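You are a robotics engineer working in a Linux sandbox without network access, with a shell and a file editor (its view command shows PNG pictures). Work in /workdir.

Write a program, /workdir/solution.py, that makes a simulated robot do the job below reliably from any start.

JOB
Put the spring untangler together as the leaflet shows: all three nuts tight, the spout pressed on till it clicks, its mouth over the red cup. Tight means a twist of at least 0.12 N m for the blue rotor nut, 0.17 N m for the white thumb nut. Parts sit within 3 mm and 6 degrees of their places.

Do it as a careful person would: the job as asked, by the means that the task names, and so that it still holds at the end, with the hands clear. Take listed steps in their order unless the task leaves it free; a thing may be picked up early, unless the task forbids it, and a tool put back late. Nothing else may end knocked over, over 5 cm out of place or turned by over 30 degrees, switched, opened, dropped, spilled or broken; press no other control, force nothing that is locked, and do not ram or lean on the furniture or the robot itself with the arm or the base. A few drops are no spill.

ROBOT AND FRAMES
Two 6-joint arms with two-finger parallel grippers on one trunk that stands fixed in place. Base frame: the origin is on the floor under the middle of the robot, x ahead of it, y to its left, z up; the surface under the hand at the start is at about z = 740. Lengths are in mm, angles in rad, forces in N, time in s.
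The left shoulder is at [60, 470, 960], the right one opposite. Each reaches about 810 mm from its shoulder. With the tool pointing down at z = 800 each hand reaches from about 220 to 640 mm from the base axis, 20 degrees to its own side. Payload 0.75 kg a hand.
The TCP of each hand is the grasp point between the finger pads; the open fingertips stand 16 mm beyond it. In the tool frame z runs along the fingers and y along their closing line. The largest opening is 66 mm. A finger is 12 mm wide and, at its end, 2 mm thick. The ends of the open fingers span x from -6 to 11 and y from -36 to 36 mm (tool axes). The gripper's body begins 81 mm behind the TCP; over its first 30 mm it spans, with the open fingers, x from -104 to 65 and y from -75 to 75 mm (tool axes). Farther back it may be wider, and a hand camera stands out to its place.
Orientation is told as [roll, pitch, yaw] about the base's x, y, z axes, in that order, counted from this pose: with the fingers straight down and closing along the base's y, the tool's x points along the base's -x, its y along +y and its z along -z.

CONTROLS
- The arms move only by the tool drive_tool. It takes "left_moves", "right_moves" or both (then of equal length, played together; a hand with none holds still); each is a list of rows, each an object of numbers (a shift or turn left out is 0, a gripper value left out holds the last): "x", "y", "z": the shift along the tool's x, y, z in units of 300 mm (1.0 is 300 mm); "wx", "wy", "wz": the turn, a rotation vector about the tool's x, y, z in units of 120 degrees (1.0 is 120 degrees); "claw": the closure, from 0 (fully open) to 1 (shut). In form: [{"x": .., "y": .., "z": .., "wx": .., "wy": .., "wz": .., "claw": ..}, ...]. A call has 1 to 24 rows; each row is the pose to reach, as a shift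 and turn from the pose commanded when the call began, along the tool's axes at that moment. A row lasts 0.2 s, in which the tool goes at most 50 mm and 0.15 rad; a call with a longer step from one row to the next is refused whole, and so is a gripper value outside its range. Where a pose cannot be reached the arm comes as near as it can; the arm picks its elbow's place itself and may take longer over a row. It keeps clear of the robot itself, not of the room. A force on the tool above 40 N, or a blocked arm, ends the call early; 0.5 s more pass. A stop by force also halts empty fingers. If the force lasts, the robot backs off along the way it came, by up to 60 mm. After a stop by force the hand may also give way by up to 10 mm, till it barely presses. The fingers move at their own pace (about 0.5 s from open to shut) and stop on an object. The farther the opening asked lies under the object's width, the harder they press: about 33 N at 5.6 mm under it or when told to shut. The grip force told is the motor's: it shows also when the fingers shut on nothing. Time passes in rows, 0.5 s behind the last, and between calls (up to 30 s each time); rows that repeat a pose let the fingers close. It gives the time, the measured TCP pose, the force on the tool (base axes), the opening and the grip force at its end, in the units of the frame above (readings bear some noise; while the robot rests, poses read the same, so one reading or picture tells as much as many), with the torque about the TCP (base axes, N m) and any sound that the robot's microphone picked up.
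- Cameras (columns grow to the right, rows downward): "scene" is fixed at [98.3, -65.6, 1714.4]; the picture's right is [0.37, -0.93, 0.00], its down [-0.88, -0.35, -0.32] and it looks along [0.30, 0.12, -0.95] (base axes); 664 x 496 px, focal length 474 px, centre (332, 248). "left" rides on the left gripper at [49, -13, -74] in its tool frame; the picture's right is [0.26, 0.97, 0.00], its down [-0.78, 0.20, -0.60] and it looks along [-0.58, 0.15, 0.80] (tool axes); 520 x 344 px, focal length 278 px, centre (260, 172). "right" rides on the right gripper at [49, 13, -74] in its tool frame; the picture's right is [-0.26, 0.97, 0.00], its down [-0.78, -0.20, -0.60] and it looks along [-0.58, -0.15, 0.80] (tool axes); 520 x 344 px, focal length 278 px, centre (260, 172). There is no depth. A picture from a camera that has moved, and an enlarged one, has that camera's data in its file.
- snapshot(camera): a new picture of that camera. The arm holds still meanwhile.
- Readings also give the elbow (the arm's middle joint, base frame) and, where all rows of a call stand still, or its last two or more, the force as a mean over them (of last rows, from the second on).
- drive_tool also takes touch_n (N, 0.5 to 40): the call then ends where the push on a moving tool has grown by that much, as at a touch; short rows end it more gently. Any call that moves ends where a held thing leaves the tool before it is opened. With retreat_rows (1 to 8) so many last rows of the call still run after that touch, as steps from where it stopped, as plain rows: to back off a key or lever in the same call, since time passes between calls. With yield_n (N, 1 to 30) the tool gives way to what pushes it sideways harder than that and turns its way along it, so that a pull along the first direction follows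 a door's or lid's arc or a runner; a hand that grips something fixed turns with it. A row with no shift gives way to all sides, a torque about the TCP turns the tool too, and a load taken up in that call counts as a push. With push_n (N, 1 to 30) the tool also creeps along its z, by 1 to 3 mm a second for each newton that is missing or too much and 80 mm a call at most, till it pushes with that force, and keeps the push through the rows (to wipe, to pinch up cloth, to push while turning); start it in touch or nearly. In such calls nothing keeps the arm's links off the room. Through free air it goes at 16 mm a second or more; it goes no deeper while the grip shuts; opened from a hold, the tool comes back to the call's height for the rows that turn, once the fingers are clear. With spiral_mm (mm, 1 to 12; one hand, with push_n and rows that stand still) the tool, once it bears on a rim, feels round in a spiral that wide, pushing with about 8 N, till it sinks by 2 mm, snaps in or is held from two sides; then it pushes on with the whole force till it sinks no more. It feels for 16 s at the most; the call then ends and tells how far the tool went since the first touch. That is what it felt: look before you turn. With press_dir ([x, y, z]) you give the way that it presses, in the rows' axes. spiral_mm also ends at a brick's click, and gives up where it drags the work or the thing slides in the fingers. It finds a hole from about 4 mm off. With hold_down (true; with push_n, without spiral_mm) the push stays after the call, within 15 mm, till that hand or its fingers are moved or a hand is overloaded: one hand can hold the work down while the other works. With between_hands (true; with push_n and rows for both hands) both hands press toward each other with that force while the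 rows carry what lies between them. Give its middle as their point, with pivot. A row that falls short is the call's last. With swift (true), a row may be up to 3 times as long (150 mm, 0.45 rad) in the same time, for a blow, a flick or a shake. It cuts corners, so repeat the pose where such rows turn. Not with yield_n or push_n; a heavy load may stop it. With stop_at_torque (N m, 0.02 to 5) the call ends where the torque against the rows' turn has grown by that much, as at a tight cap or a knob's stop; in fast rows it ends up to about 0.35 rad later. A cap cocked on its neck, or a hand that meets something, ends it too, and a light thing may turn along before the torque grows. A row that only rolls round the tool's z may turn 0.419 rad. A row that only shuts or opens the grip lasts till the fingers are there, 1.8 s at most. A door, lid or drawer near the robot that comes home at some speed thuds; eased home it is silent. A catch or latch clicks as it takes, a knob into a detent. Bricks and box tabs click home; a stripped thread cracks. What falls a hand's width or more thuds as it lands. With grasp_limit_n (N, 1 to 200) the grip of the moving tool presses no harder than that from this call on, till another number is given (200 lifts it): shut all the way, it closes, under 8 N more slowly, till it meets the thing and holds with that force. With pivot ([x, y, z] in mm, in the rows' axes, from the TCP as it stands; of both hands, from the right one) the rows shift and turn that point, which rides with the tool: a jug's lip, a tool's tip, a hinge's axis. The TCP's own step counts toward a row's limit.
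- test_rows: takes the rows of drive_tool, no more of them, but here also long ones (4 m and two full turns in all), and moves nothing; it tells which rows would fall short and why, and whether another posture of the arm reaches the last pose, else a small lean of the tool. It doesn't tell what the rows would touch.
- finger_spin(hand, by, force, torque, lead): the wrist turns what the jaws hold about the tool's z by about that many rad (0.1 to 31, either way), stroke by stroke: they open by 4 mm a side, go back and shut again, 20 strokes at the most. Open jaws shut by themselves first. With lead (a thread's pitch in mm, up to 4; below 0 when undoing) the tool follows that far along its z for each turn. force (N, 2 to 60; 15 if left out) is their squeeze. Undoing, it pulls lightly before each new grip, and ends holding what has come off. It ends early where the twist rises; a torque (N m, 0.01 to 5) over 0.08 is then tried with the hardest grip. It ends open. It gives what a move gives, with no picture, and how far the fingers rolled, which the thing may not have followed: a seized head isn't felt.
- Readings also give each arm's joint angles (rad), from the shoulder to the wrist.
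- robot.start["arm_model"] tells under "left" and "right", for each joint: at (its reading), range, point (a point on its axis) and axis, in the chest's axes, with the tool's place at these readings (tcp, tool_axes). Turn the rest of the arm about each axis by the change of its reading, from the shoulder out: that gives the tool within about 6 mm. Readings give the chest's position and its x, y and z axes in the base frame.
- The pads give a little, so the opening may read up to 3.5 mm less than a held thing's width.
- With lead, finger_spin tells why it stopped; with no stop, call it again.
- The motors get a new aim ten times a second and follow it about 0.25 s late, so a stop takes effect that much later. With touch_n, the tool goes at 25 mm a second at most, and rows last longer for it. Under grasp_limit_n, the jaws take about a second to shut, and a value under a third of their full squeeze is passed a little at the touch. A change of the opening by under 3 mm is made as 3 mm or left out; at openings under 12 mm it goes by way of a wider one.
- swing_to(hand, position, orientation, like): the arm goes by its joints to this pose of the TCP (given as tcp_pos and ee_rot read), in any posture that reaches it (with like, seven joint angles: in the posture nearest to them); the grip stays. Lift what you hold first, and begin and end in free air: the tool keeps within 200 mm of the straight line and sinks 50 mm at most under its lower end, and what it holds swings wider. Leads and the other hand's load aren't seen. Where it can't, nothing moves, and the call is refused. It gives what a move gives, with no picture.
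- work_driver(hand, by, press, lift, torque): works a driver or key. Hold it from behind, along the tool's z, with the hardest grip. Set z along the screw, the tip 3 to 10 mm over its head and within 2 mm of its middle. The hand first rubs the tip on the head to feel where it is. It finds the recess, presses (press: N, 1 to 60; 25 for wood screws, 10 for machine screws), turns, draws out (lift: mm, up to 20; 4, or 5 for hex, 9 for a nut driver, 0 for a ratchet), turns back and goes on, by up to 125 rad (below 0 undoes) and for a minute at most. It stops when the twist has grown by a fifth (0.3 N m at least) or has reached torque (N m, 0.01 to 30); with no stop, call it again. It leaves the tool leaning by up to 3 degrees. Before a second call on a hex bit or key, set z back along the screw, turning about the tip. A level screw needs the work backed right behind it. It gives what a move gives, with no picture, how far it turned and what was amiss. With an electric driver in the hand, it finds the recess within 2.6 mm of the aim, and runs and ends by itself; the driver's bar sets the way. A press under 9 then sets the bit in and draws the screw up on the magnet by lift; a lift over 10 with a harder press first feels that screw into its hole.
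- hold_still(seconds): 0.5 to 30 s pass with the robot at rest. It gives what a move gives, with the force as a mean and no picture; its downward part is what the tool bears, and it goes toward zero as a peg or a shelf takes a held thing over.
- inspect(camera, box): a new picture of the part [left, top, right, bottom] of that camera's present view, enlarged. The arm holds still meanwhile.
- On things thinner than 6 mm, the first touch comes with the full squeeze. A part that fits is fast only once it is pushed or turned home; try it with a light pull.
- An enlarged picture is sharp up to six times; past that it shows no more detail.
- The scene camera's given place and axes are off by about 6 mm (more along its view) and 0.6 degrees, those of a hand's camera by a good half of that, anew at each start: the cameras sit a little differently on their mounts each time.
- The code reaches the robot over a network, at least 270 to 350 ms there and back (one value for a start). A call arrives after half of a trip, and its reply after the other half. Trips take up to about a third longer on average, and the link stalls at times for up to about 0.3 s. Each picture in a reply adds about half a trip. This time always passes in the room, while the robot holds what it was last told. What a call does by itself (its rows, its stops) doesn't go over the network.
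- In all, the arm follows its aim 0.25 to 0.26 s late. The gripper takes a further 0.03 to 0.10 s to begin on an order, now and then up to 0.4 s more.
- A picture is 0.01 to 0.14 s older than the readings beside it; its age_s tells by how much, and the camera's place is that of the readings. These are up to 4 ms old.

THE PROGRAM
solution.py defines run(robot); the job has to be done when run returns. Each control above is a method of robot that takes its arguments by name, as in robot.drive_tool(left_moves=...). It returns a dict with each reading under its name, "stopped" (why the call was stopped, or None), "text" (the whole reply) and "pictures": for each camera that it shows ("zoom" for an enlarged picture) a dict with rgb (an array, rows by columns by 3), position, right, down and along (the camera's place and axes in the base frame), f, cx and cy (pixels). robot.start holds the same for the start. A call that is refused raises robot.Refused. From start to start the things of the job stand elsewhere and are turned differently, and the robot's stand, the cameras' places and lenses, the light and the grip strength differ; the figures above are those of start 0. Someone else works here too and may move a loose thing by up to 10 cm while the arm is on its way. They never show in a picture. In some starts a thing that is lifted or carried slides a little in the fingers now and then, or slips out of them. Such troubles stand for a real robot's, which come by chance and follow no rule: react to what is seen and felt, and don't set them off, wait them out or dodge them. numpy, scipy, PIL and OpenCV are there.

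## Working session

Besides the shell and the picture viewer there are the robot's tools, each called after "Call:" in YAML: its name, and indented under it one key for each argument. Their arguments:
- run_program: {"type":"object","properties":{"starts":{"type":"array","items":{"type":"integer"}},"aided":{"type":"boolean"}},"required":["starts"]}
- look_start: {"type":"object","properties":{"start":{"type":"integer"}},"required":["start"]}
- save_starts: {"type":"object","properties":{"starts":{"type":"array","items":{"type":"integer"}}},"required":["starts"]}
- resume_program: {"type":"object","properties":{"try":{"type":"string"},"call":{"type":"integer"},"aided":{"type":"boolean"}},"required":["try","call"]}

Start 0 reads:
t: 0.0
left_tcp_pos: [363.5, 206.3, 1038.9]
left_ee_rot: [0.009, 0.009, -0.002]
left_contact_force: [0.1, -0.2, -0.1]
left_ft_torque: [0.0, 0.03, 0.05]
left_opening: 66.0
left_finger_force: 0.1
left_joint angles: [0.716, 0.154, 0.0, 1.445, 0.0, 1.557, 0.714]
left_elbow: [138.9, 400.9, 1246.8]
right_tcp_pos: [340.2, -88.4, 977.9]
right_ee_rot: [-0.01, 0.009, 0.003]
right_contact_force: [0.2, 0.6, -0.3]
right_ft_torque: [0.02, -0.01, 0.04]
right_opening: 66.0
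right_finger_force: 0.2
right_joint angles: [0.937, 0.426, 0.0, 1.25, 0.002, 1.482, 0.932]
right_elbow: [165.1, -327.0, 1209.0]
chest position: [-0.0, 0.0, 960.1]
chest axes: [[1.0, 0.0, 0.0], [0.0, 1.0, 0.0], [0.0, 0.0, 1.0]]
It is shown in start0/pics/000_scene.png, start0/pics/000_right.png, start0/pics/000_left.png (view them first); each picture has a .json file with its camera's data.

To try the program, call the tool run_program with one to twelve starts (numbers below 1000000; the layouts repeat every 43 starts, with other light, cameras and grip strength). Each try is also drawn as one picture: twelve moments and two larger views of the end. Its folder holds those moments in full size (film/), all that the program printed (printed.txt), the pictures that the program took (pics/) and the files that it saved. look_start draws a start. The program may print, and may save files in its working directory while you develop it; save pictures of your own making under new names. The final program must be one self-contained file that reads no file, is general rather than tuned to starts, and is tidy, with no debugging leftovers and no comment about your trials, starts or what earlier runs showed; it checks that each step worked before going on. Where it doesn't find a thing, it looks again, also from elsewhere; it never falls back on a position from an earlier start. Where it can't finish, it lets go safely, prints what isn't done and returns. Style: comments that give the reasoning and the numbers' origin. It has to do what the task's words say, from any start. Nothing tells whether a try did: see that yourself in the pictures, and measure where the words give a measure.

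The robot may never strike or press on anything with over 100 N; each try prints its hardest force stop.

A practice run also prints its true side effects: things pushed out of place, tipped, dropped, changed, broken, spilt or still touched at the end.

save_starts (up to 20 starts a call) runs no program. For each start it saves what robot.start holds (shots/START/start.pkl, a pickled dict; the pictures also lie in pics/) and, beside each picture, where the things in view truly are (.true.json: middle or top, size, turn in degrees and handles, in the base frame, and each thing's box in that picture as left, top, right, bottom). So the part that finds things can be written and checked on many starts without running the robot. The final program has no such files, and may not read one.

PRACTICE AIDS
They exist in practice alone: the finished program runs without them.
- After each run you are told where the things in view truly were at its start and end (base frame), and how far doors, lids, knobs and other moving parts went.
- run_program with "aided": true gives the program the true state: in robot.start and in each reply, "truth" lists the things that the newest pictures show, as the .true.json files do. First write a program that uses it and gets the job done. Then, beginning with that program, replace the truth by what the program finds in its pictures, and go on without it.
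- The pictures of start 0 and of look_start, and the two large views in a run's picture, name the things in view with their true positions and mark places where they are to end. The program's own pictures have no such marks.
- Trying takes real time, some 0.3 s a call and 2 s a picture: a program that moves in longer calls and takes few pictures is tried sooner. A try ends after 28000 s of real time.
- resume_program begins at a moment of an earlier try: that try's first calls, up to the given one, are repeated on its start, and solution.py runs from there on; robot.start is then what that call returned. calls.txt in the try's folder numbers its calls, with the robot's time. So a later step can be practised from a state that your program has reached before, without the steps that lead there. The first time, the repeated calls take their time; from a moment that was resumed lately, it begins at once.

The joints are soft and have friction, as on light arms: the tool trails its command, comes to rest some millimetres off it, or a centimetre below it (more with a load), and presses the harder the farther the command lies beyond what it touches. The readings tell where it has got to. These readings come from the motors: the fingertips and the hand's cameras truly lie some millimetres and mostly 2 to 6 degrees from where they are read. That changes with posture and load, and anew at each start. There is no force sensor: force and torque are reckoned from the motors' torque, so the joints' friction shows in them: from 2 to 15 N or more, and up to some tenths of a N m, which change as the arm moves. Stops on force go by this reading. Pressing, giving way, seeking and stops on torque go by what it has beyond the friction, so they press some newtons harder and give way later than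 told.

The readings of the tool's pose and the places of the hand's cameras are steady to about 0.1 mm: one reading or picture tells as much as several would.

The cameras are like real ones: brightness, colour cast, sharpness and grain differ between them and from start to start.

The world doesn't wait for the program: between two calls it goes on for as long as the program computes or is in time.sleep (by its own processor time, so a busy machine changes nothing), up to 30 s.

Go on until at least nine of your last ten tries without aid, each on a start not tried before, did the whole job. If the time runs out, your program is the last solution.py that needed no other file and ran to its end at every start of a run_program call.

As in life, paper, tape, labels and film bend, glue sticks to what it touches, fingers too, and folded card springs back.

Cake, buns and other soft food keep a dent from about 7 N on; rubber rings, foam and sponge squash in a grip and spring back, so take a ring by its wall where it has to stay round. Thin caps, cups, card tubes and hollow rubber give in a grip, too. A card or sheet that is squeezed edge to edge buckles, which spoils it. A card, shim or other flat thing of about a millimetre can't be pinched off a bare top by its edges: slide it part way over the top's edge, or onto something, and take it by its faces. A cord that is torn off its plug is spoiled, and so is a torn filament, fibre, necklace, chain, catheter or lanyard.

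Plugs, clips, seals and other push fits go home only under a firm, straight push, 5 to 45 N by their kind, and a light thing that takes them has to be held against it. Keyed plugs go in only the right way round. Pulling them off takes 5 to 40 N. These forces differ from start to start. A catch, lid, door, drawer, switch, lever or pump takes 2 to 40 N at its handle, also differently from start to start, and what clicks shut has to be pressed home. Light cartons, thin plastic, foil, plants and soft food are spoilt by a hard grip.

```bash
cd /workdir; ls -laR . | head -50; cat start0/pics/*.json; nproc; python3 -c "import numpy, scipy, cv2; print(numpy.__version__, scipy.__version__, cv2.__version__)"
```

```text
.:
total 16
drwxr-xr-x  4 agent agent 4096 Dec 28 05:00 .
drwxr-xr-x 22 root  root  4096 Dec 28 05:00 ..
drwxr-xr-x  2 agent agent 4096 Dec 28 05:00 pics
drwxr-xr-x  3 agent agent 4096 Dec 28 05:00 start0

./pics:
total 8
drwxr-xr-x 2 agent agent 4096 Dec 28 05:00 .
drwxr-xr-x 4 agent agent 4096 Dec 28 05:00 ..

./start0:
total 12
drwxr-xr-x 3 agent agent 4096 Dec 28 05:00 .
drwxr-xr-x 4 agent agent 4096 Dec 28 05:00 ..
drwxr-xr-x 2 agent agent 4096 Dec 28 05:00 pics

./start0/pics:
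total 1156
drwxr-xr-x 2 agent agent   4096 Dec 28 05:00 .
drwxr-xr-x 3 agent agent   4096 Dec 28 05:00 ..
-rw-r--r-- 1 agent agent    196 Jan  1  1970 000_left.json
-rw-r--r-- 1 agent agent 252840 Jan  1  1970 000_left.png
-rw-r--r-- 1 agent agent    197 Jan  1  1970 000_right.json
-rw-r--r-- 1 agent agent 300702 Jan  1  1970 000_right.png
-rw-r--r-- 1 agent agent    195 Jan  1  1970 000_scene.json
-rw-r--r-- 1 agent agent 605363 Jan  1  1970 000_scene.png
{"position": [315.9, 192.3, 1113.0], "right": [-0.2517, 0.9678, 0.0117], "down": [0.7828, 0.1965, 0.5905], "along": [0.5692, 0.1578, -0.8069], "f": 278.0, "cx": 260.0, "cy": 172.0, "age_s": 0.022}{"position": [291.3, -75.2, 1052.1], "right": [0.2535, 0.9673, -0.0138], "down": [0.7822, -0.1966, 0.5911], "along": [0.5691, -0.1606, -0.8064], "f": 278.0, "cx": 260.0, "cy": 172.0, "age_s": 0.02}{"position": [98.3, -65.6, 1714.4], "right": [0.3683, -0.9297, 0.0], "down": [-0.8806, -0.3489, -0.3207], "along": [0.2981, 0.1181, -0.9472], "f": 474.5, "cx": 332.0, "cy": 248.0, "age_s": 0.072}2
2.3.5 1.16.1 4.12.0
```

View /workdir/start0/pics/000_scene.png

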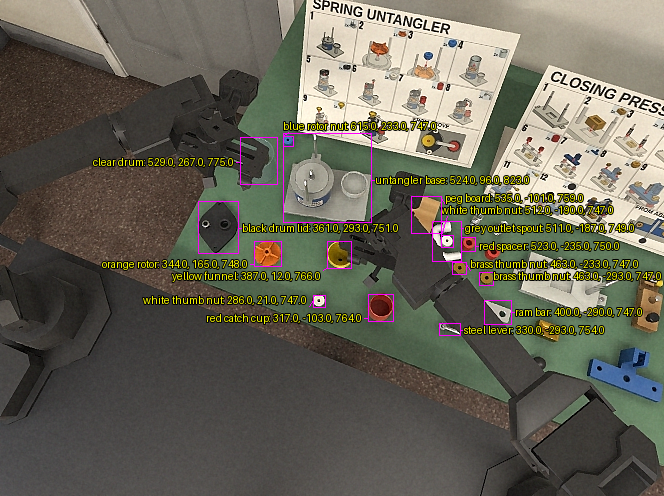

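View /workdir/start0/pics/000_right.png

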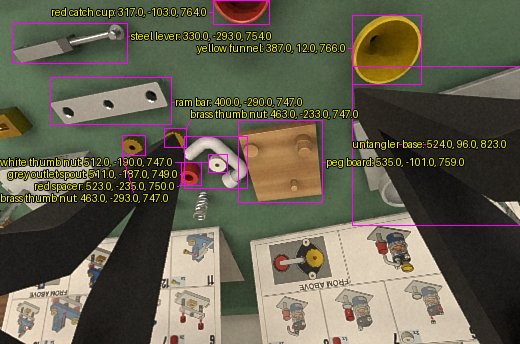

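View /workdir/start0/pics/000_left.png

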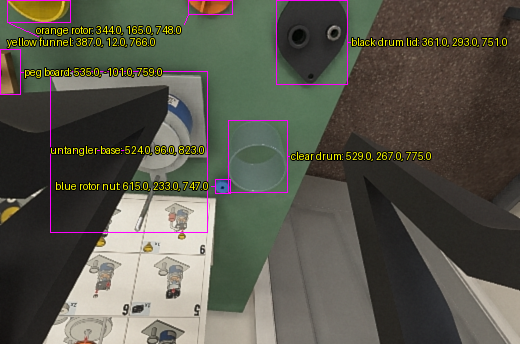

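Call:
save_starts:
  starts: [0,1,2,3,4,5,6,7,8,9,10,11,12,13,14,15,16,17,18,19]

```text
shots/0: start.pkl, pics/000_scene.true.json, pics/000_right.true.json, pics/000_left.true.json
shots/1: start.pkl, pics/000_scene.true.json, pics/000_right.true.json, pics/000_left.true.json
shots/2: start.pkl, pics/000_scene.true.json, pics/000_right.true.json, pics/000_left.true.json
shots/3: start.pkl, pics/000_scene.true.json, pics/000_right.true.json, pics/000_left.true.json
shots/4: start.pkl, pics/000_scene.true.json, pics/000_right.true.json, pics/000_left.true.json
shots/5: start.pkl, pics/000_scene.true.json, pics/000_right.true.json, pics/000_left.true.json
shots/6: start.pkl, pics/000_scene.true.json, pics/000_right.true.json, pics/000_left.true.json
shots/7: start.pkl, pics/000_scene.true.json, pics/000_right.true.json, pics/000_left.true.json
shots/8: start.pkl, pics/000_scene.true.json, pics/000_right.true.json, pics/000_left.true.json
shots/9: start.pkl, pics/000_scene.true.json, pics/000_right.true.json, pics/000_left.true.json
shots/10: start.pkl, pics/000_scene.true.json, pics/000_right.true.json, pics/000_left.true.json
shots/11: start.pkl, pics/000_scene.true.json, pics/000_right.true.json, pics/000_left.true.json
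shots/12: start.pkl, pics/000_scene.true.json, pics/000_right.true.json, pics/000_left.true.json
shots/13: start.pkl, pics/000_scene.true.json, pics/000_right.true.json, pics/000_left.true.json
shots/14: start.pkl, pics/000_scene.true.json, pics/000_right.true.json, pics/000_left.true.json
shots/15: start.pkl, pics/000_scene.true.json, pics/000_right.true.json, pics/000_left.true.json
shots/16: start.pkl, pics/000_scene.true.json, pics/000_right.true.json, pics/000_left.true.json
shots/17: start.pkl, pics/000_scene.true.json, pics/000_right.true.json, pics/000_left.true.json
shots/18: start.pkl, pics/000_scene.true.json, pics/000_right.true.json, pics/000_left.true.json
shots/19: start.pkl, pics/000_scene.true.json, pics/000_right.true.json, pics/000_left.true.json
```

Call:
look_start:
  start: 1

```text
t: 0.0
left_tcp_pos: [310.3, 169.9, 1105.8]
left_ee_rot: [0.012, 0.009, -0.004]
left_contact_force: [-0.5, 0.0, -0.7]
left_ft_torque: [-0.01, 0.0, 0.01]
left_opening: 66.1
left_finger_force: 0.1
left_joint angles: [0.876, 0.134, 0.0, 1.248, 0.0, 1.775, 0.873]
left_elbow: [123.8, 393.9, 1248.9]
right_tcp_pos: [313.2, -162.9, 1070.7]
right_ee_rot: [-0.012, 0.009, 0.004]
right_contact_force: [0.3, 0.4, -0.2]
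right_ft_torque: [0.04, 0.0, 0.02]
right_opening: 66.1
right_finger_force: 0.0
right_joint angles: [0.881, 0.145, 0.0, 1.351, 0.0, 1.662, 0.878]
right_elbow: [125.0, -391.1, 1248.2]
chest position: [0.1, 0.1, 960.0]
chest axes: [[1.0, -0.0002, 0.0], [0.0002, 1.0, 0.0], [0.0, 0.0, 1.0]]
pictures: runs/002_start1/pics/000_scene.png, runs/002_start1/pics/000_right.png, runs/002_start1/pics/000_left.png
```

```bash
cd /workdir; cat shots/0/pics/000_scene.true.json; echo; python3 -c "
import pickle
s=pickle.load(open('shots/0/start.pkl','rb'))
for k,v in s.items():
    if k!='pictures': print(k, v)
for k,v in s['pictures'].items(): print(k,{a:(b if a!='rgb' else b.shape) for a,b in v.items()})
"; ls shots/0/pics
```

```text
{"time_s": 0.0, "things": [{"name": "untangler base", "centre": [524.0, 96.0, 823.0], "size": [184.0, 124.0, 166.0], "yaw": -78.0, "tilt": 0, "foot_top_z": [740.0, 906.0], "box": [283, 133, 371, 222]}, {"name": "orange rotor", "centre": [344.0, 165.0, 748.0], "size": [58.0, 56.0, 16.0], "yaw": -96.0, "tilt": 0, "foot_top_z": [740.0, 756.0], "box": [254, 241, 281, 266]}, {"name": "clear drum", "centre": [529.0, 267.0, 775.0], "size": [80.0, 80.0, 70.0], "yaw": 87.0, "tilt": 0, "foot_top_z": [740.0, 810.0], "box": [240, 137, 277, 184]}, {"name": "black drum lid", "centre": [361.0, 293.0, 751.0], "size": [86.0, 122.0, 22.0], "yaw": 110.0, "tilt": 0, "foot_top_z": [740.0, 762.0], "box": [198, 201, 238, 253]}, {"name": "red catch cup", "centre": [317.0, -103.0, 764.0], "size": [48.0, 48.0, 48.0], "yaw": 17.0, "tilt": 0, "foot_top_z": [740.0, 788.0], "box": [368, 294, 393, 321]}, {"name": "yellow funnel", "centre": [387.0, 12.0, 766.0], "size": [56.0, 56.0, 52.0], "yaw": -35.0, "tilt": 0, "foot_top_z": [740.0, 792.0], "box": [327, 241, 351, 268]}, {"name": "blue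 rotor nut", "centre": [615.0, 233.0, 747.0], "size": [24.0, 23.0, 14.0], "yaw": -130.0, "tilt": 0, "foot_top_z": [740.0, 754.0], "box": [283, 136, 293, 146]}, {"name": "white thumb nut", "centre": [286.0, 21.0, 747.0], "size": [25.0, 24.0, 15.0], "yaw": -151.0, "tilt": 0, "foot_top_z": [740.0, 755.0], "box": [313, 295, 325, 307]}, {"name": "white thumb nut", "centre": [512.0, -190.0, 747.0], "size": [25.0, 24.0, 15.0], "yaw": 43.0, "tilt": 0, "foot_top_z": [740.0, 755.0], "box": [441, 235, 453, 247]}, {"name": "grey outlet spout", "centre": [511.0, -187.0, 749.0], "size": [87.0, 22.0, 49.0], "yaw": -150.0, "tilt": 92, "foot_top_z": [736.0, 763.0], "box": [432, 221, 461, 261]}, {"name": "brass thumb nut", "centre": [463.0, -233.0, 747.0], "size": [27.0, 26.0, 15.0], "yaw": -90.0, "tilt": 0, "foot_top_z": [740.0, 755.0], "box": [452, 262, 466, 274]}, {"name": "peg board", "centre": [535.0, -101.0, 759.0], "size": [98.0, 124.0, 38.0], "yaw": -90.0, "tilt": 0, "foot_top_z": [740.0, 778.0], "box": [411, 196, 441, 233]}, {"name": "ram bar", "centre": [400.0, -290.0, 747.0], "size": [140.0, 30.0, 14.0], "yaw": -90.0, "tilt": 0, "foot_top_z": [740.0, 754.0], "box": [484, 300, 511, 324]}, {"name": "steel lever", "centre": [330.0, -293.0, 754.0], "size": [14.0, 125.0, 27.0], "yaw": -180.0, "tilt": 0, "foot_top_z": [740.0, 767.0], "box": [439, 323, 460, 335]}, {"name": "red spacer", "centre": [523.0, -235.0, 750.0], "size": [26.0, 25.0, 21.0], "yaw": -90.0, "tilt": 0, "foot_top_z": [740.0, 761.0], "box": [461, 237, 475, 251]}, {"name": "brass thumb nut", "centre": [463.0, -293.0, 747.0], "size": [27.0, 26.0, 15.0], "yaw": -90.0, "tilt": 0, "foot_top_z": [740.0, 755.0], "box": [479, 272, 493, 285]}]}
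stopped None
text t: 0.0
left_tcp_pos: [363.5, 206.3, 1038.9]
left_ee_rot: [0.009, 0.009, -0.002]
left_contact_force: [0.1, -0.2, -0.1]
left_ft_torque: [0.0, 0.03, 0.05]
left_opening: 66.0
left_finger_force: 0.1
left_joint angles: [0.716, 0.154, 0.0, 1.445, 0.0, 1.557, 0.714]
left_elbow: [138.9, 400.9, 1246.8]
right_tcp_pos: [340.2, -88.4, 977.9]
right_ee_rot: [-0.01, 0.009, 0.003]
right_contact_force: [0.2, 0.6, -0.3]
right_ft_torque: [0.02, -0.01, 0.04]
right_opening: 66.0
right_finger_force: 0.2
right_joint angles: [0.937, 0.426, 0.0, 1.25, 0.002, 1.482, 0.932]
right_elbow: [165.1, -327.0, 1209.0]
chest position: [-0.0, 0.0, 960.1]
chest axes: [[1.0, 0.0, 0.0], [0.0, 1.0, 0.0], [0.0, 0.0, 1.0]]
t 0.0
left_tcp_pos [363.5, 206.3, 1038.9]
left_ee_rot [0.009, 0.009, -0.002]
left_contact_force [0.1, -0.2, -0.1]
left_ft_torque [0.0, 0.03, 0.05]
left_opening 66.0
left_finger_force 0.1
left_joint angles [0.716, 0.154, 0.0, 1.445, 0.0, 1.557, 0.714]
left_elbow [138.9, 400.9, 1246.8]
right_tcp_pos [340.2, -88.4, 977.9]
right_ee_rot [-0.01, 0.009, 0.003]
right_contact_force [0.2, 0.6, -0.3]
right_ft_torque [0.02, -0.01, 0.04]
right_opening 66.0
right_finger_force 0.2
right_joint angles [0.937, 0.426, 0.0, 1.25, 0.002, 1.482, 0.932]
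right_elbow [165.1, -327.0, 1209.0]
chest position [-0.0, 0.0, 960.1]
chest axes [[1.0, 0.0, 0.0], [0.0, 1.0, 0.0], [0.0, 0.0, 1.0]]
arm_model {'left': {'at': [0.71593, 0.15411, 0.0, 1.44531, -0.00052, 1.55614, 0.71314], 'range': [[-3.05433, 3.05433], [-1.81514, 1.22173], [0.0, 0.0], [0.03491, 3.10669], [-3.05433, 3.05433], [-1.8326, 2.19911], [-3.05433, 3.05433]], 'point': [[60.0, 470.0, -48.0], [60.0, 470.0, 0.0], [60.0, 470.0, 0.0], [139.1, 401.2, 287.3], [290.0, 269.9, 281.6], [365.4, 204.3, 278.8], [364.3, 205.3, 174.0]], 'axis': [[0.0, 0.0, -1.0], [0.6564, 0.7544, 0.0], [0.0, 0.0, 0.0], [0.6564, 0.7544, 0.0], [-0.7541, 0.6561, 0.0285], [0.6564, 0.7544, 0.0005], [0.0101, -0.0094, 0.9999]], 'slides': [False, False, False, False, False, False, False], 'tcp': [363.4, 206.2, 79.0], 'tool_axes': [[-1.0, 0.0021, 0.0093], [0.0022, 1.0, 0.0094], [-0.0093, 0.0094, -0.9999]]}, 'right': {'at': [0.93759, 0.42516, 0.0, 1.24966, 0.00122, 1.48178, 0.93235], 'range': [[-3.05433, 3.05433], [-1.81514, 1.22173], [0.0, 0.0], [0.03491, 3.10669], [-3.05433, 3.05433], [-1.8326, 2.19911], [-3.05433, 3.05433]], 'point': [[60.0, -470.0, -48.0], [60.0, -470.0, 0.0], [60.0, -470.0, 0.0], [165.3, -326.5, 248.7], [283.0, -166.2, 228.0], [341.9, -86.0, 217.6], [340.8, -87.2, 112.8]], 'axis': [[0.0, 0.0, 1.0], [-0.8061, 0.5918, 0.0], [0.0, 0.0, 0.0], [-0.8061, 0.5918, 0.0], [0.5886, 0.8018, -0.1039], [-0.806, 0.5919, 0.0013], [-0.0099, -0.0114, -0.9999]], 'slides': [False, False, False, False, False, False, False], 'tcp': [340.0, -88.3, 17.9], 'tool_axes': [[-0.9999, -0.0042, 0.0092], [-0.0043, 0.9999, -0.0113], [-0.0091, -0.0114, -0.9999]]}}
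scene {'position': array([  98.3,  -65.6, 1714.4]), 'right': array([ 0.3683, -0.9297,  0.    ]), 'down': array([-0.8806, -0.3489, -0.3207]), 'along': array([ 0.2981,  0.1181, -0.9472]), 'f': 474.5, 'cx': 332.0, 'cy': 248.0, 'age_s': 0.072, 'rgb': (496, 664, 3)}
right {'position': array([ 291.3,  -75.2, 1052.1]), 'right': array([ 0.2535,  0.9673, -0.0138]), 'down': array([ 0.7822, -0.1966,  0.5911]), 'along': array([ 0.5691, -0.1606, -0.8064]), 'f': 278.0, 'cx': 260.0, 'cy': 172.0, 'age_s': 0.02, 'rgb': (344, 520, 3)}
left {'position': array([ 315.9,  192.3, 1113. ]), 'right': array([-0.2517,  0.9678,  0.0117]), 'down': array([0.7828, 0.1965, 0.5905]), 'along': array([ 0.5692,  0.1578, -0.8069]), 'f': 278.0, 'cx': 260.0, 'cy': 172.0, 'age_s': 0.022, 'rgb': (344, 520, 3)}
000_left.json
000_left.png
000_left.true.json
000_right.json
000_right.png
000_right.true.json
000_scene.json
000_scene.png
000_scene.true.json
```

View /workdir/runs/002_start1/pics/000_scene.png

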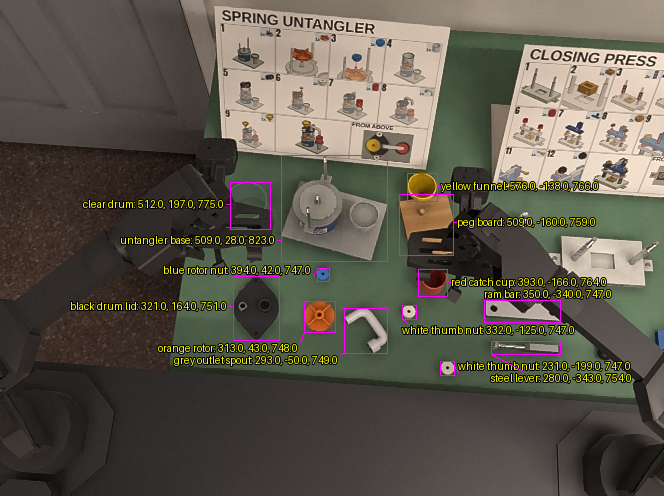

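```bash
cd /workdir; cat > solution.py <<'EOF'
import numpy as np
from PIL import Image
def run(robot):
    def z(name, box, cam='scene'):
        r = robot.inspect(camera=cam, box=box)
        p = r['pictures']['zoom']
        print(name, p['rgb'].shape, p['f'], p['cx'], p['cy'], r['t'])
        Image.fromarray(p['rgb']).save(f'z_{name}.png')
    z('leaf', [210,0,455,175])
    z('l1', [215,20,335,80])
    z('l2', [325,25,450,90])
    z('l3', [215,68,335,120])
    z('l4', [325,75,445,130])
    z('l5', [215,108,335,160])
    z('l6', [325,115,440,170])
    z('base', [275,150,395,265])
    z('lid', [225,265,340,345])
    z('spout', [335,290,460,380])
    z('peg', [390,165,470,300])
EOF
```

```text
(no output)
```

Call:
run_program:
  starts: [1]
  aided: true

```text
start 1: the program crashed; ended at 0 s after 1 calls; force stops 0; side effects: none; picture: runs/003_start1/film.png
truly, at the start (base frame, mm): untangler base middle [509.0, 28.0, 823.0], turned -103.0 degrees; orange rotor middle [313.0, 43.0, 748.0], turned 139.0 degrees; clear drum middle [512.0, 197.0, 775.0], turned -76.0 degrees; black drum lid middle [321.0, 164.0, 751.0], turned 96.0 degrees; red catch cup middle [393.0, -166.0, 764.0], turned -169.0 degrees; yellow funnel middle [576.0, -138.0, 766.0], turned 179.0 degrees; blue rotor nut middle [394.0, 42.0, 747.0], turned -60.0 degrees; white thumb nut middle [231.0, -199.0, 747.0], turned 34.0 degrees; white thumb nut middle [332.0, -125.0, 747.0], turned -126.0 degrees; grey outlet spout middle [293.0, -50.0, 749.0], turned 37.0 degrees; brass thumb nut middle [413.0, -283.0, 747.0], turned -90.0 degrees; ram bar middle [350.0, -340.0, 747.0], turned -90.0 degrees; peg board middle [509.0, -160.0, 759.0], turned -76.0 degrees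; steel lever middle [280.0, -343.0, 754.0], turned 180.0 degrees; red spacer middle [473.0, -285.0, 750.0], turned -90.0 degrees; brass thumb nut middle [413.0, -343.0, 747.0], turned -90.0 degrees
truly, at the end (base frame, mm): untangler base middle [509.0, 28.0, 823.0], turned -103.0 degrees; orange rotor middle [313.0, 43.0, 748.0], turned 139.0 degrees; clear drum middle [512.0, 197.0, 775.0], turned -76.0 degrees; black drum lid middle [321.0, 164.0, 751.0], turned 96.0 degrees; red catch cup middle [393.0, -166.0, 764.0], turned -169.0 degrees; yellow funnel middle [576.0, -138.0, 766.0], turned 179.0 degrees; blue rotor nut middle [394.0, 42.0, 747.0], turned -60.0 degrees; white thumb nut middle [231.0, -199.0, 747.0], turned 34.0 degrees; white thumb nut middle [332.0, -125.0, 747.0], turned -126.0 degrees; grey outlet spout middle [293.0, -50.0, 749.0], turned 37.0 degrees; brass thumb nut middle [413.0, -283.0, 747.0], turned -90.0 degrees; ram bar middle [350.0, -340.0, 747.0], turned -90.0 degrees; peg board middle [509.0, -160.0, 759.0], turned -76.0 degrees; steel lever middle [280.0, -343.0, 754.0], turned 180.0 degrees; red spacer middle [473.0, -285.0, 750.0], turned -90.0 degrees; brass thumb nut middle [413.0, -343.0, 747.0], turned -90.0 degrees
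Traceback (most recent call last):
  File "solution.py", line 9, in run
    z('leaf', [210,0,455,175])
    ~^^^^^^^^^^^^^^^^^^^^^^^^^
  File "solution.py", line 7, in z
    print(name, p['rgb'].shape, p['f'], p['cx'], p['cy'], r['t'])
                                                          ~^^^^^
KeyError: 't'
```

```bash
cd /workdir; sed -i "s/, r\['t'\])/, list(r.keys()))/" solution.py
```

```text
(no output)
```

Call:
run_program:
  starts: [1]
  aided: true

```text
start 1: the program ran to its end; ended at 7 s after 11 calls; force stops 0; side effects: none; picture: runs/004_start1/film.png
truly, at the start (base frame, mm): untangler base middle [509.0, 28.0, 823.0], turned -103.0 degrees; orange rotor middle [313.0, 43.0, 748.0], turned 139.0 degrees; clear drum middle [512.0, 197.0, 775.0], turned -76.0 degrees; black drum lid middle [321.0, 164.0, 751.0], turned 96.0 degrees; red catch cup middle [393.0, -166.0, 764.0], turned -169.0 degrees; yellow funnel middle [576.0, -138.0, 766.0], turned 179.0 degrees; blue rotor nut middle [394.0, 42.0, 747.0], turned -60.0 degrees; white thumb nut middle [231.0, -199.0, 747.0], turned 34.0 degrees; white thumb nut middle [332.0, -125.0, 747.0], turned -126.0 degrees; grey outlet spout middle [293.0, -50.0, 749.0], turned 37.0 degrees; brass thumb nut middle [413.0, -283.0, 747.0], turned -90.0 degrees; ram bar middle [350.0, -340.0, 747.0], turned -90.0 degrees; peg board middle [509.0, -160.0, 759.0], turned -76.0 degrees; steel lever middle [280.0, -343.0, 754.0], turned 180.0 degrees; red spacer middle [473.0, -285.0, 750.0], turned -90.0 degrees; brass thumb nut middle [413.0, -343.0, 747.0], turned -90.0 degrees
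truly, at the end (base frame, mm): untangler base middle [509.0, 28.0, 823.0], turned -103.0 degrees; orange rotor middle [313.0, 43.0, 748.0], turned 139.0 degrees; clear drum middle [512.0, 197.0, 775.0], turned -76.0 degrees; black drum lid middle [321.0, 164.0, 751.0], turned 96.0 degrees; red catch cup middle [393.0, -166.0, 764.0], turned -169.0 degrees; yellow funnel middle [576.0, -138.0, 766.0], turned 179.0 degrees; blue rotor nut middle [394.0, 42.0, 747.0], turned -60.0 degrees; white thumb nut middle [231.0, -199.0, 747.0], turned 34.0 degrees; white thumb nut middle [332.0, -125.0, 747.0], turned -126.0 degrees; grey outlet spout middle [293.0, -50.0, 749.0], turned 37.0 degrees; brass thumb nut middle [413.0, -283.0, 747.0], turned -90.0 degrees; ram bar middle [350.0, -340.0, 747.0], turned -90.0 degrees; peg board middle [509.0, -160.0, 759.0], turned -76.0 degrees; steel lever middle [280.0, -343.0, 754.0], turned 180.0 degrees; red spacer middle [473.0, -285.0, 750.0], turned -90.0 degrees; brass thumb nut middle [413.0, -343.0, 747.0], turned -90.0 degrees
leaf (496, 664, 3) 1846.7 330.6 672.1 ['stopped', 'text', '2.71 times; it has an f, cx and cy of its own', 'truth', 'pictures']
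l1 (496, 664, 3) 3770.3 647.4 1343.6 ['stopped', 'text', '5.53 times; it has an f, cx and cy of its own', 'truth', 'pictures']
l2 (496, 664, 3) 3619.5 37.2 1259.9 ['stopped', 'text', '5.31 times; it has an f, cx and cy of its own', 'truth', 'pictures']
l3 (496, 664, 3) 3770.3 647.4 1100.1 ['stopped', 'text', '5.53 times; it has an f, cx and cy of its own', 'truth', 'pictures']
l4 (496, 664, 3) 3770.3 38.7 1053.1 ['stopped', 'text', '5.53 times; it has an f, cx and cy of its own', 'truth', 'pictures']
l5 (496, 664, 3) 3770.3 647.4 878.8 ['stopped', 'text', '5.53 times; it has an f, cx and cy of its own', 'truth', 'pictures']
l6 (496, 664, 3) 3934.2 40.4 857.1 ['stopped', 'text', '5.77 times; it has an f, cx and cy of its own', 'truth', 'pictures']
base (496, 664, 3) 2938.8 319.1 422.7 ['stopped', 'text', '4.31 times; it has an f, cx and cy of its own', 'truth', 'pictures']
lid (496, 664, 3) 3934.2 617.8 -81.1 ['stopped', 'text', '5.77 times; it has an f, cx and cy of its own', 'truth', 'pictures']
spout (496, 664, 3) 3619.5 -15.9 -214.1 ['stopped', 'text', '5.31 times; it has an f, cx and cy of its own', 'truth', 'pictures']
peg (496, 664, 3) 2503.4 -28.1 304.9 ['stopped', 'text', '3.67 times; it has an f, cx and cy of its own', 'truth', 'pictures']
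```

```bash
cd /workdir; ls . runs/004_start1 runs/004_start1/pics; cat runs/004_start1/calls.txt
```

```text
.:
pics
runs
shots
solution.py
start0

runs/004_start1:
calls.txt
film
film.png
pics
printed.txt
solution.py
z_base.png
z_l1.png
z_l2.png
z_l3.png
z_l4.png
z_l5.png
z_l6.png
z_leaf.png
z_lid.png
z_peg.png
z_spout.png

runs/004_start1/pics:
000_left.json
000_left.png
000_right.json
000_right.png
000_scene.json
000_scene.png
001_zoom.json
001_zoom.png
002_zoom.json
002_zoom.png
003_zoom.json
003_zoom.png
004_zoom.json
004_zoom.png
005_zoom.json
005_zoom.png
006_zoom.json
006_zoom.png
007_zoom.json
007_zoom.png
008_zoom.json
008_zoom.png
009_zoom.json
009_zoom.png
011_zoom.json
011_zoom.png
012_zoom.json
012_zoom.png
1 0.2 s inspect
2 0.8 s inspect
3 1.5 s inspect
4 2.1 s inspect
5 2.7 s inspect
6 3.4 s inspect
7 4.0 s inspect
8 4.6 s inspect
9 5.3 s inspect
10 6.1 s inspect
11 6.7 s inspect
```

View /workdir/runs/004_start1/z_leaf.png

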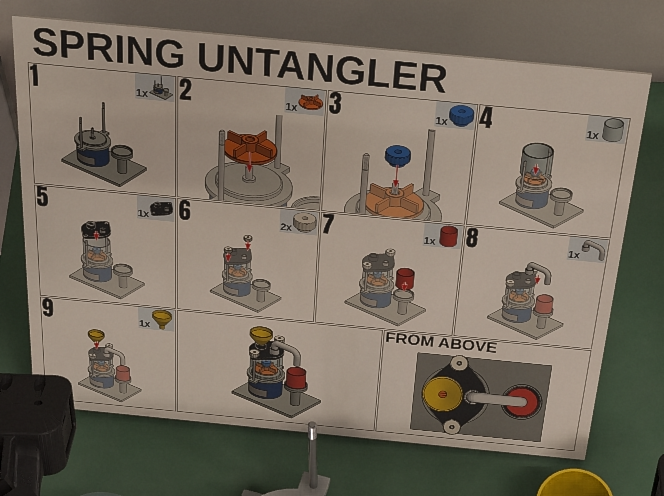

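View /workdir/runs/004_start1/z_l1.png

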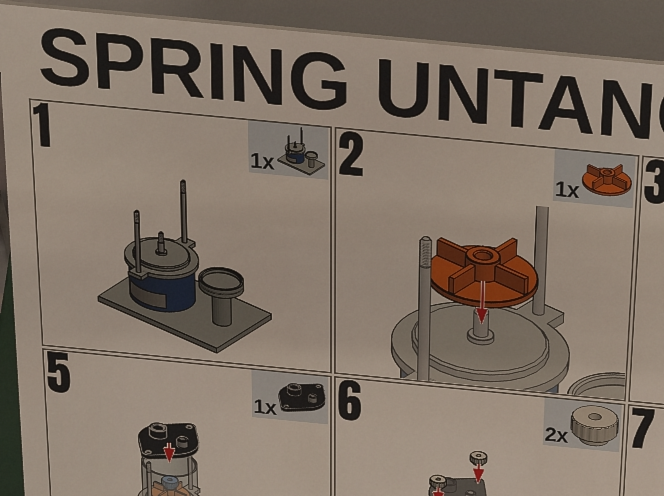

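View /workdir/runs/004_start1/z_l2.png

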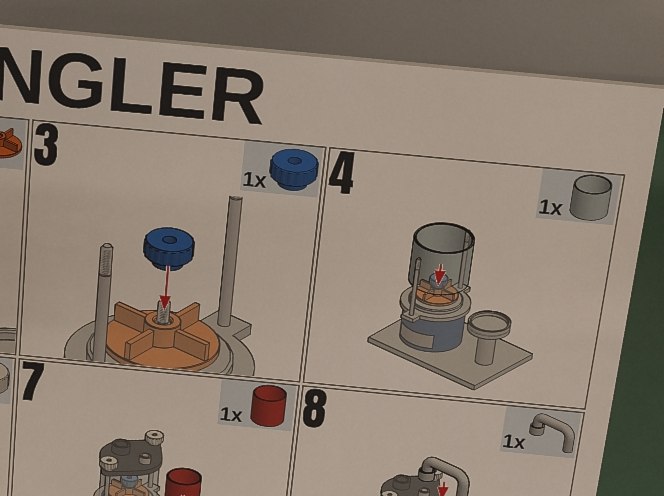

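View /workdir/runs/004_start1/z_l3.png

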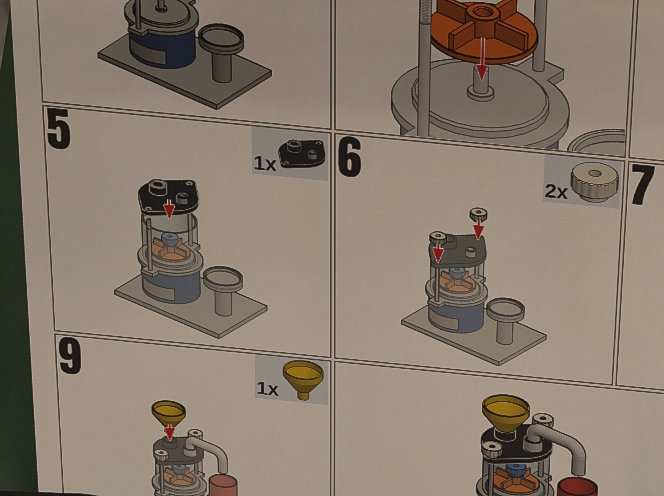

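View /workdir/runs/004_start1/z_l4.png

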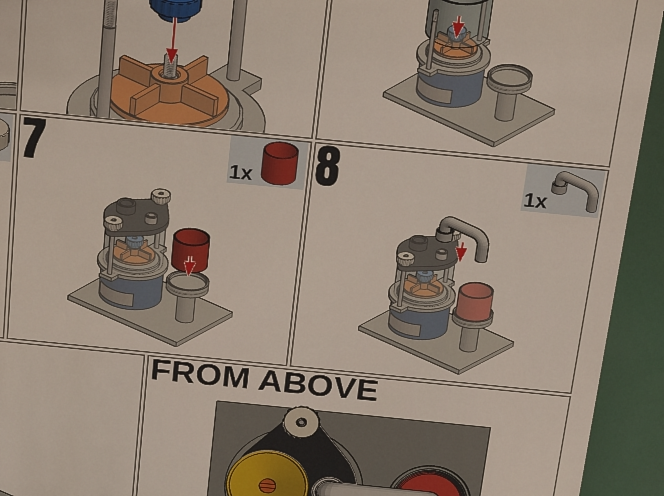

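View /workdir/runs/004_start1/z_l6.png

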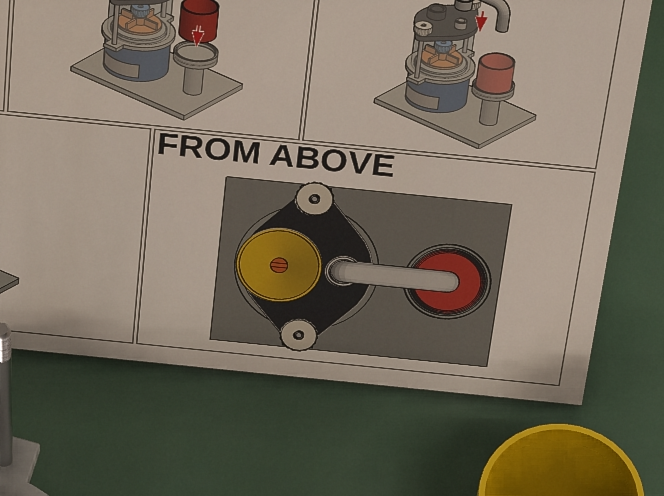

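View /workdir/runs/004_start1/z_base.png

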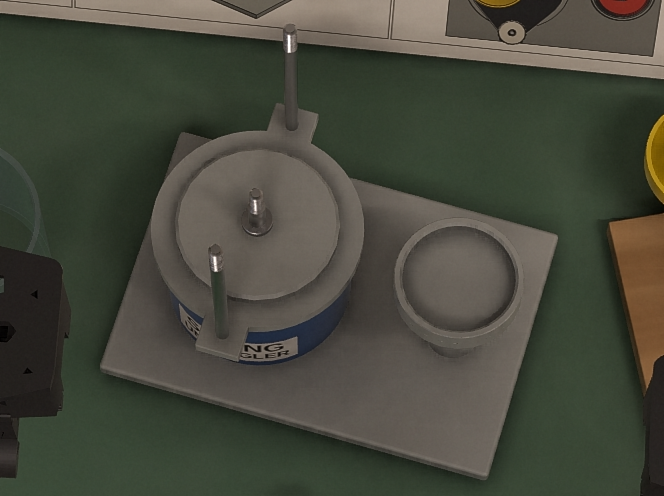

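View /workdir/runs/004_start1/z_lid.png

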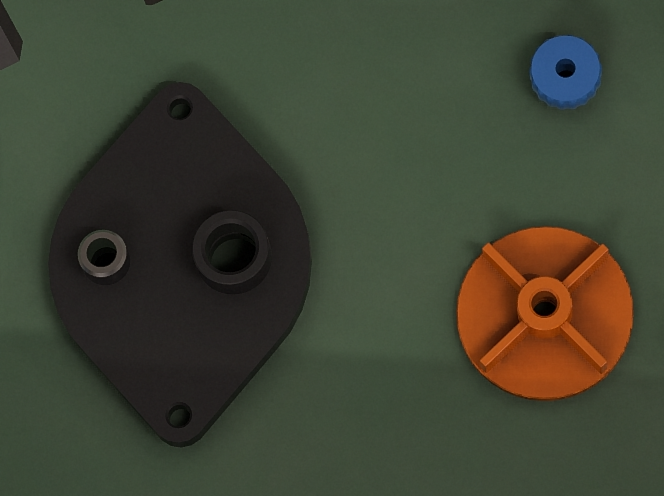

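View /workdir/runs/004_start1/z_spout.png

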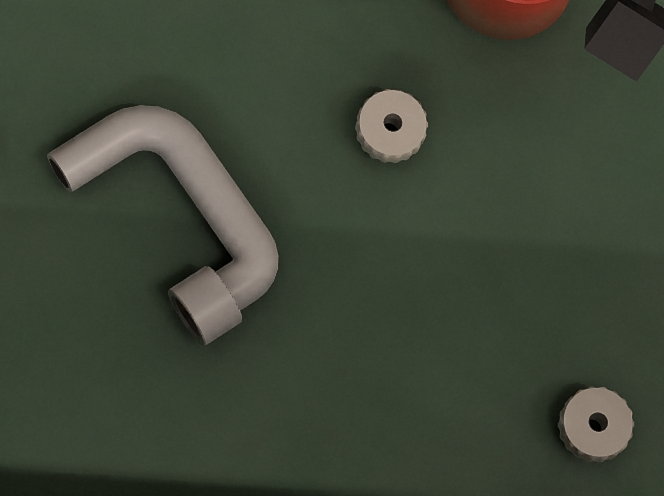

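View /workdir/runs/004_start1/z_peg.png

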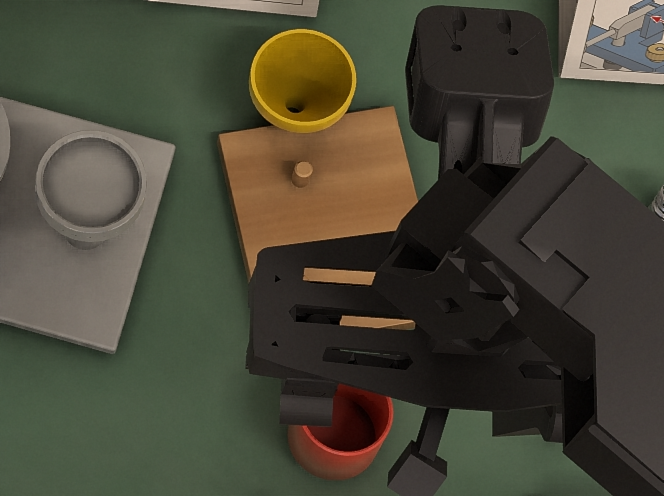

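```bash
cd /workdir; python3 -c "
import json,glob
from PIL import Image
for s in range(20):
    d={}
    for c in ['scene','left','right']:
        for t in json.load(open(f'shots/{s}/pics/000_{c}.true.json'))['things']:
            d[(t['name'],tuple(t['centre']))]=t
    print('---',s)
    out=[]
    for k,t in sorted(d.items()):
        n=t['name']
        if any(w in n for w in ['untangler','rotor','drum','cup','funnel','white','spout','peg']):
            out.append('%s %d,%d,%d y%d t%d'%(n.split()[-1],*t['centre'],t['yaw'],t['tilt']))
    print('; '.join(out))
ims=[Image.open(f'shots/{s}/pics/000_scene.png') for s in range(20)]
for k in range(0,20,6):
    M=Image.new('RGB',(664*3,496*2))
    for i,im in enumerate(ims[k:k+6]): M.paste(im,((i%3)*664,(i//3)*496))
    M.save(f'pics/m{k}.png')
"
```

```text
--- 0
lid 361,293,751 y110 t0; nut 615,233,747 y-130 t0; drum 529,267,775 y87 t0; spout 511,-187,749 y-150 t92; rotor 344,165,748 y-96 t0; board 535,-101,759 y-90 t0; cup 317,-103,764 y17 t0; base 524,96,823 y-78 t0; nut 286,21,747 y-151 t0; nut 512,-190,747 y43 t0; funnel 387,12,766 y-35 t0
--- 1
lid 321,164,751 y96 t0; nut 394,42,747 y-60 t0; drum 512,197,775 y-76 t0; spout 293,-50,749 y37 t92; rotor 313,43,748 y139 t0; board 509,-160,759 y-76 t0; cup 393,-166,764 y-169 t0; base 509,28,823 y-103 t0; nut 231,-199,747 y34 t0; nut 332,-125,747 y-126 t0; funnel 576,-138,766 y179 t0
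--- 2
lid 352,228,751 y-90 t0; nut 224,192,747 y-94 t0; drum 507,246,775 y150 t0; spout 426,-189,756 y-112 t97; rotor 289,127,748 y12 t0; board 484,-179,759 y-105 t0; cup 302,-169,764 y17 t0; base 490,34,823 y-91 t0; nut 262,-32,747 y68 t0; nut 341,60,747 y144 t0; funnel 353,-55,766 y-4 t0
--- 3
lid 408,200,751 y-145 t0; nut 427,-74,747 y-57 t0; drum 591,152,775 y-38 t0; spout 351,54,758 y167 t90; rotor 383,46,748 y-52 t0; board 535,-201,759 y-90 t0; cup 382,-255,764 y0 t0; base 548,-30,823 y-77 t0; nut 354,-182,747 y20 t0; nut 402,-175,747 y119 t0; funnel 357,-46,766 y-4 t0
--- 4
lid 294,319,751 y-90 t0; nut 413,-185,747 y-90 t0; drum 437,293,775 y-150 t0; spout 320,136,749 y93 t92; rotor 418,176,748 y81 t0; board 485,-101,759 y-90 t0; cup 283,-138,764 y159 t0; base 468,55,823 y6 t0; nut 259,135,747 y-153 t0; nut 385,-97,747 y46 t0; funnel 305,0,766 y119 t0
--- 5
lid 305,289,751 y-77 t0; nut 279,58,747 y-80 t0; drum 561,283,775 y91 t0; spout 379,-185,749 y151 t92; rotor 260,173,748 y-113 t0; board 479,-105,759 y-90 t0; cup 282,-52,764 y5 t0; base 506,64,823 y-83 t0; nut 386,-58,747 y-70 t0; nut 444,252,747 y-27 t0; funnel 375,24,766 y-22 t0
--- 6
lid 399,289,751 y-97 t0; nut 276,206,747 y-175 t0; drum 568,254,775 y-173 t0; spout 316,58,749 y22 t92; rotor 344,157,748 y-86 t0; board 535,-101,759 y-90 t0; cup 374,-76,764 y-176 t0; base 521,75,823 y59 t0; nut 432,-140,747 y63 t0; nut 527,-183,747 y-86 t0; funnel 587,-126,778 y87 t0
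--- 7
lid 405,175,751 y-90 t0; nut 341,245,747 y87 t0; drum 555,177,775 y-109 t0; spout 574,-252,757 y-17 t107; rotor 350,72,748 y-98 t0; board 551,-198,759 y-78 t0; cup 403,-179,764 y0 t0; base 502,-8,823 y117 t0; nut 298,-41,747 y-73 t0; nut 372,-30,747 y110 t0; funnel 322,-178,766 y-117 t0
--- 8
lid 362,296,751 y169 t0; nut 275,-11,747 y7 t0; drum 518,300,775 y-96 t0; spout 334,97,749 y91 t92; rotor 239,152,748 y90 t0; board 524,-104,759 y-90 t0; cup 295,-141,764 y-56 t0; base 468,113,823 y87 t0; nut 349,183,747 y176 t0; nut 363,-102,747 y64 t0; funnel 511,-147,778 y130 t0
--- 9
lid 335,205,751 y80 t0; nut 386,-43,747 y-35 t0; drum 593,245,775 y-14 t0; spout 454,-77,749 y93 t92; rotor 365,62,748 y-62 t0; board 557,-124,759 y-91 t0; cup 433,-161,764 y144 t0; base 535,63,823 y-91 t0; nut 281,16,747 y-158 t0; nut 339,-30,747 y105 t0; funnel 605,-199,766 y90 t0
--- 10
lid 411,195,751 y-99 t0; nut 386,96,747 y151 t0; drum 535,146,775 y-92 t0; spout 354,-86,749 y131 t92; rotor 307,34,748 y-47 t0; board 548,-178,759 y-96 t0; cup 293,-233,764 y109 t0; base 504,-11,823 y-94 t0; nut 394,-181,747 y-141 t0; nut 571,-292,747 y153 t0; funnel 473,-211,766 y-155 t0
--- 11
lid 284,118,751 y11 t0; nut 363,-154,747 y-127 t0; drum 499,172,775 y-143 t0; spout 334,-48,758 y-17 t76; rotor 354,-66,748 y-76 t0; board 528,-194,759 y-73 t0; cup 262,-205,764 y-34 t0; base 480,-1,823 y89 t0; nut 348,-204,747 y160 t0; nut 379,58,747 y134 t0; funnel 620,-189,758 y140 t65
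--- 12
lid 450,242,751 y-85 t0; nut 337,-123,747 y-99 t0; drum 588,251,775 y-75 t0; spout 430,-174,749 y123 t92; rotor 311,209,748 y-35 t0; board 517,-64,759 y-79 t0; cup 320,-51,764 y-145 t0; base 489,85,823 y180 t0; nut 300,303,747 y172 t0; nut 327,46,747 y32 t0; funnel 587,-112,766 y59 t0
--- 13
lid 351,156,751 y-14 t0; nut 411,-4,747 y45 t0; drum 572,186,775 y-91 t0; spout 347,-76,749 y-18 t92; rotor 454,166,748 y0 t0; board 535,-201,759 y-90 t0; cup 423,-275,764 y98 t0; base 555,-11,823 y-111 t0; nut 366,-215,747 y115 t0; nut 412,-65,747 y120 t0; funnel 329,-212,766 y-162 t0
--- 14
lid 407,170,751 y-90 t0; nut 305,88,747 y-39 t0; drum 545,153,775 y-149 t0; spout 543,-199,753 y50 t107; rotor 342,-2,748 y-71 t0; board 487,-146,759 y-107 t0; cup 409,-255,764 y86 t0; base 523,12,823 y-3 t0; nut 273,-230,747 y120 t0; nut 362,77,747 y87 t0; funnel 356,-145,766 y32 t0
--- 15
lid 389,140,751 y-95 t0; nut 581,-104,747 y126 t0; drum 547,110,775 y-67 t0; spout 427,-201,749 y-137 t92; rotor 287,30,748 y-30 t0; cup 325,-61,764 y45 t0; base 460,-64,823 y-90 t0; nut 232,-295,747 y-98 t0; nut 258,-216,747 y104 t0; funnel 335,-184,766 y66 t0
--- 16
lid 441,197,751 y-179 t0; nut 351,33,747 y-96 t0; drum 565,173,775 y-85 t0; spout 333,-116,749 y-124 t92; rotor 289,42,748 y-95 t0; board 558,-204,759 y-89 t0; cup 292,-239,764 y-179 t0; base 517,-8,823 y-148 t0; nut 278,-67,747 y-70 t0; nut 378,-256,747 y121 t0; funnel 482,-181,766 y-102 t0
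--- 17
lid 359,237,751 y-98 t0; nut 351,-170,747 y177 t0; drum 529,255,775 y-22 t0; spout 559,-198,755 y-117 t72; rotor 309,105,748 y123 t0; board 493,-169,759 y-77 t0; cup 367,-75,764 y90 t0; base 483,49,823 y81 t0; nut 238,100,747 y75 t0; nut 353,-2,747 y-60 t0; funnel 270,-165,766 y135 t0
--- 18
lid 346,309,751 y-23 t0; nut 337,-33,747 y65 t0; drum 542,246,775 y10 t0; spout 336,62,749 y160 t92; rotor 337,130,748 y88 t0; board 505,-99,759 y-96 t0; cup 384,-166,764 y68 t0; base 508,83,823 y-97 t0; nut 290,-77,747 y-101 t0; nut 306,-161,747 y-16 t0; funnel 435,-70,766 y142 t0
--- 19
lid 333,229,751 y-90 t0; nut 232,219,747 y5 t0; drum 498,233,775 y-41 t0; spout 340,-39,749 y-60 t92; rotor 254,99,748 y-126 t0; board 472,-138,759 y-81 t0; cup 348,-138,764 y-86 t0; base 471,48,823 y-152 t0; nut 226,-158,747 y-123 t0; nut 356,-229,747 y145 t0; funnel 435,-212,766 y-76 t0
```

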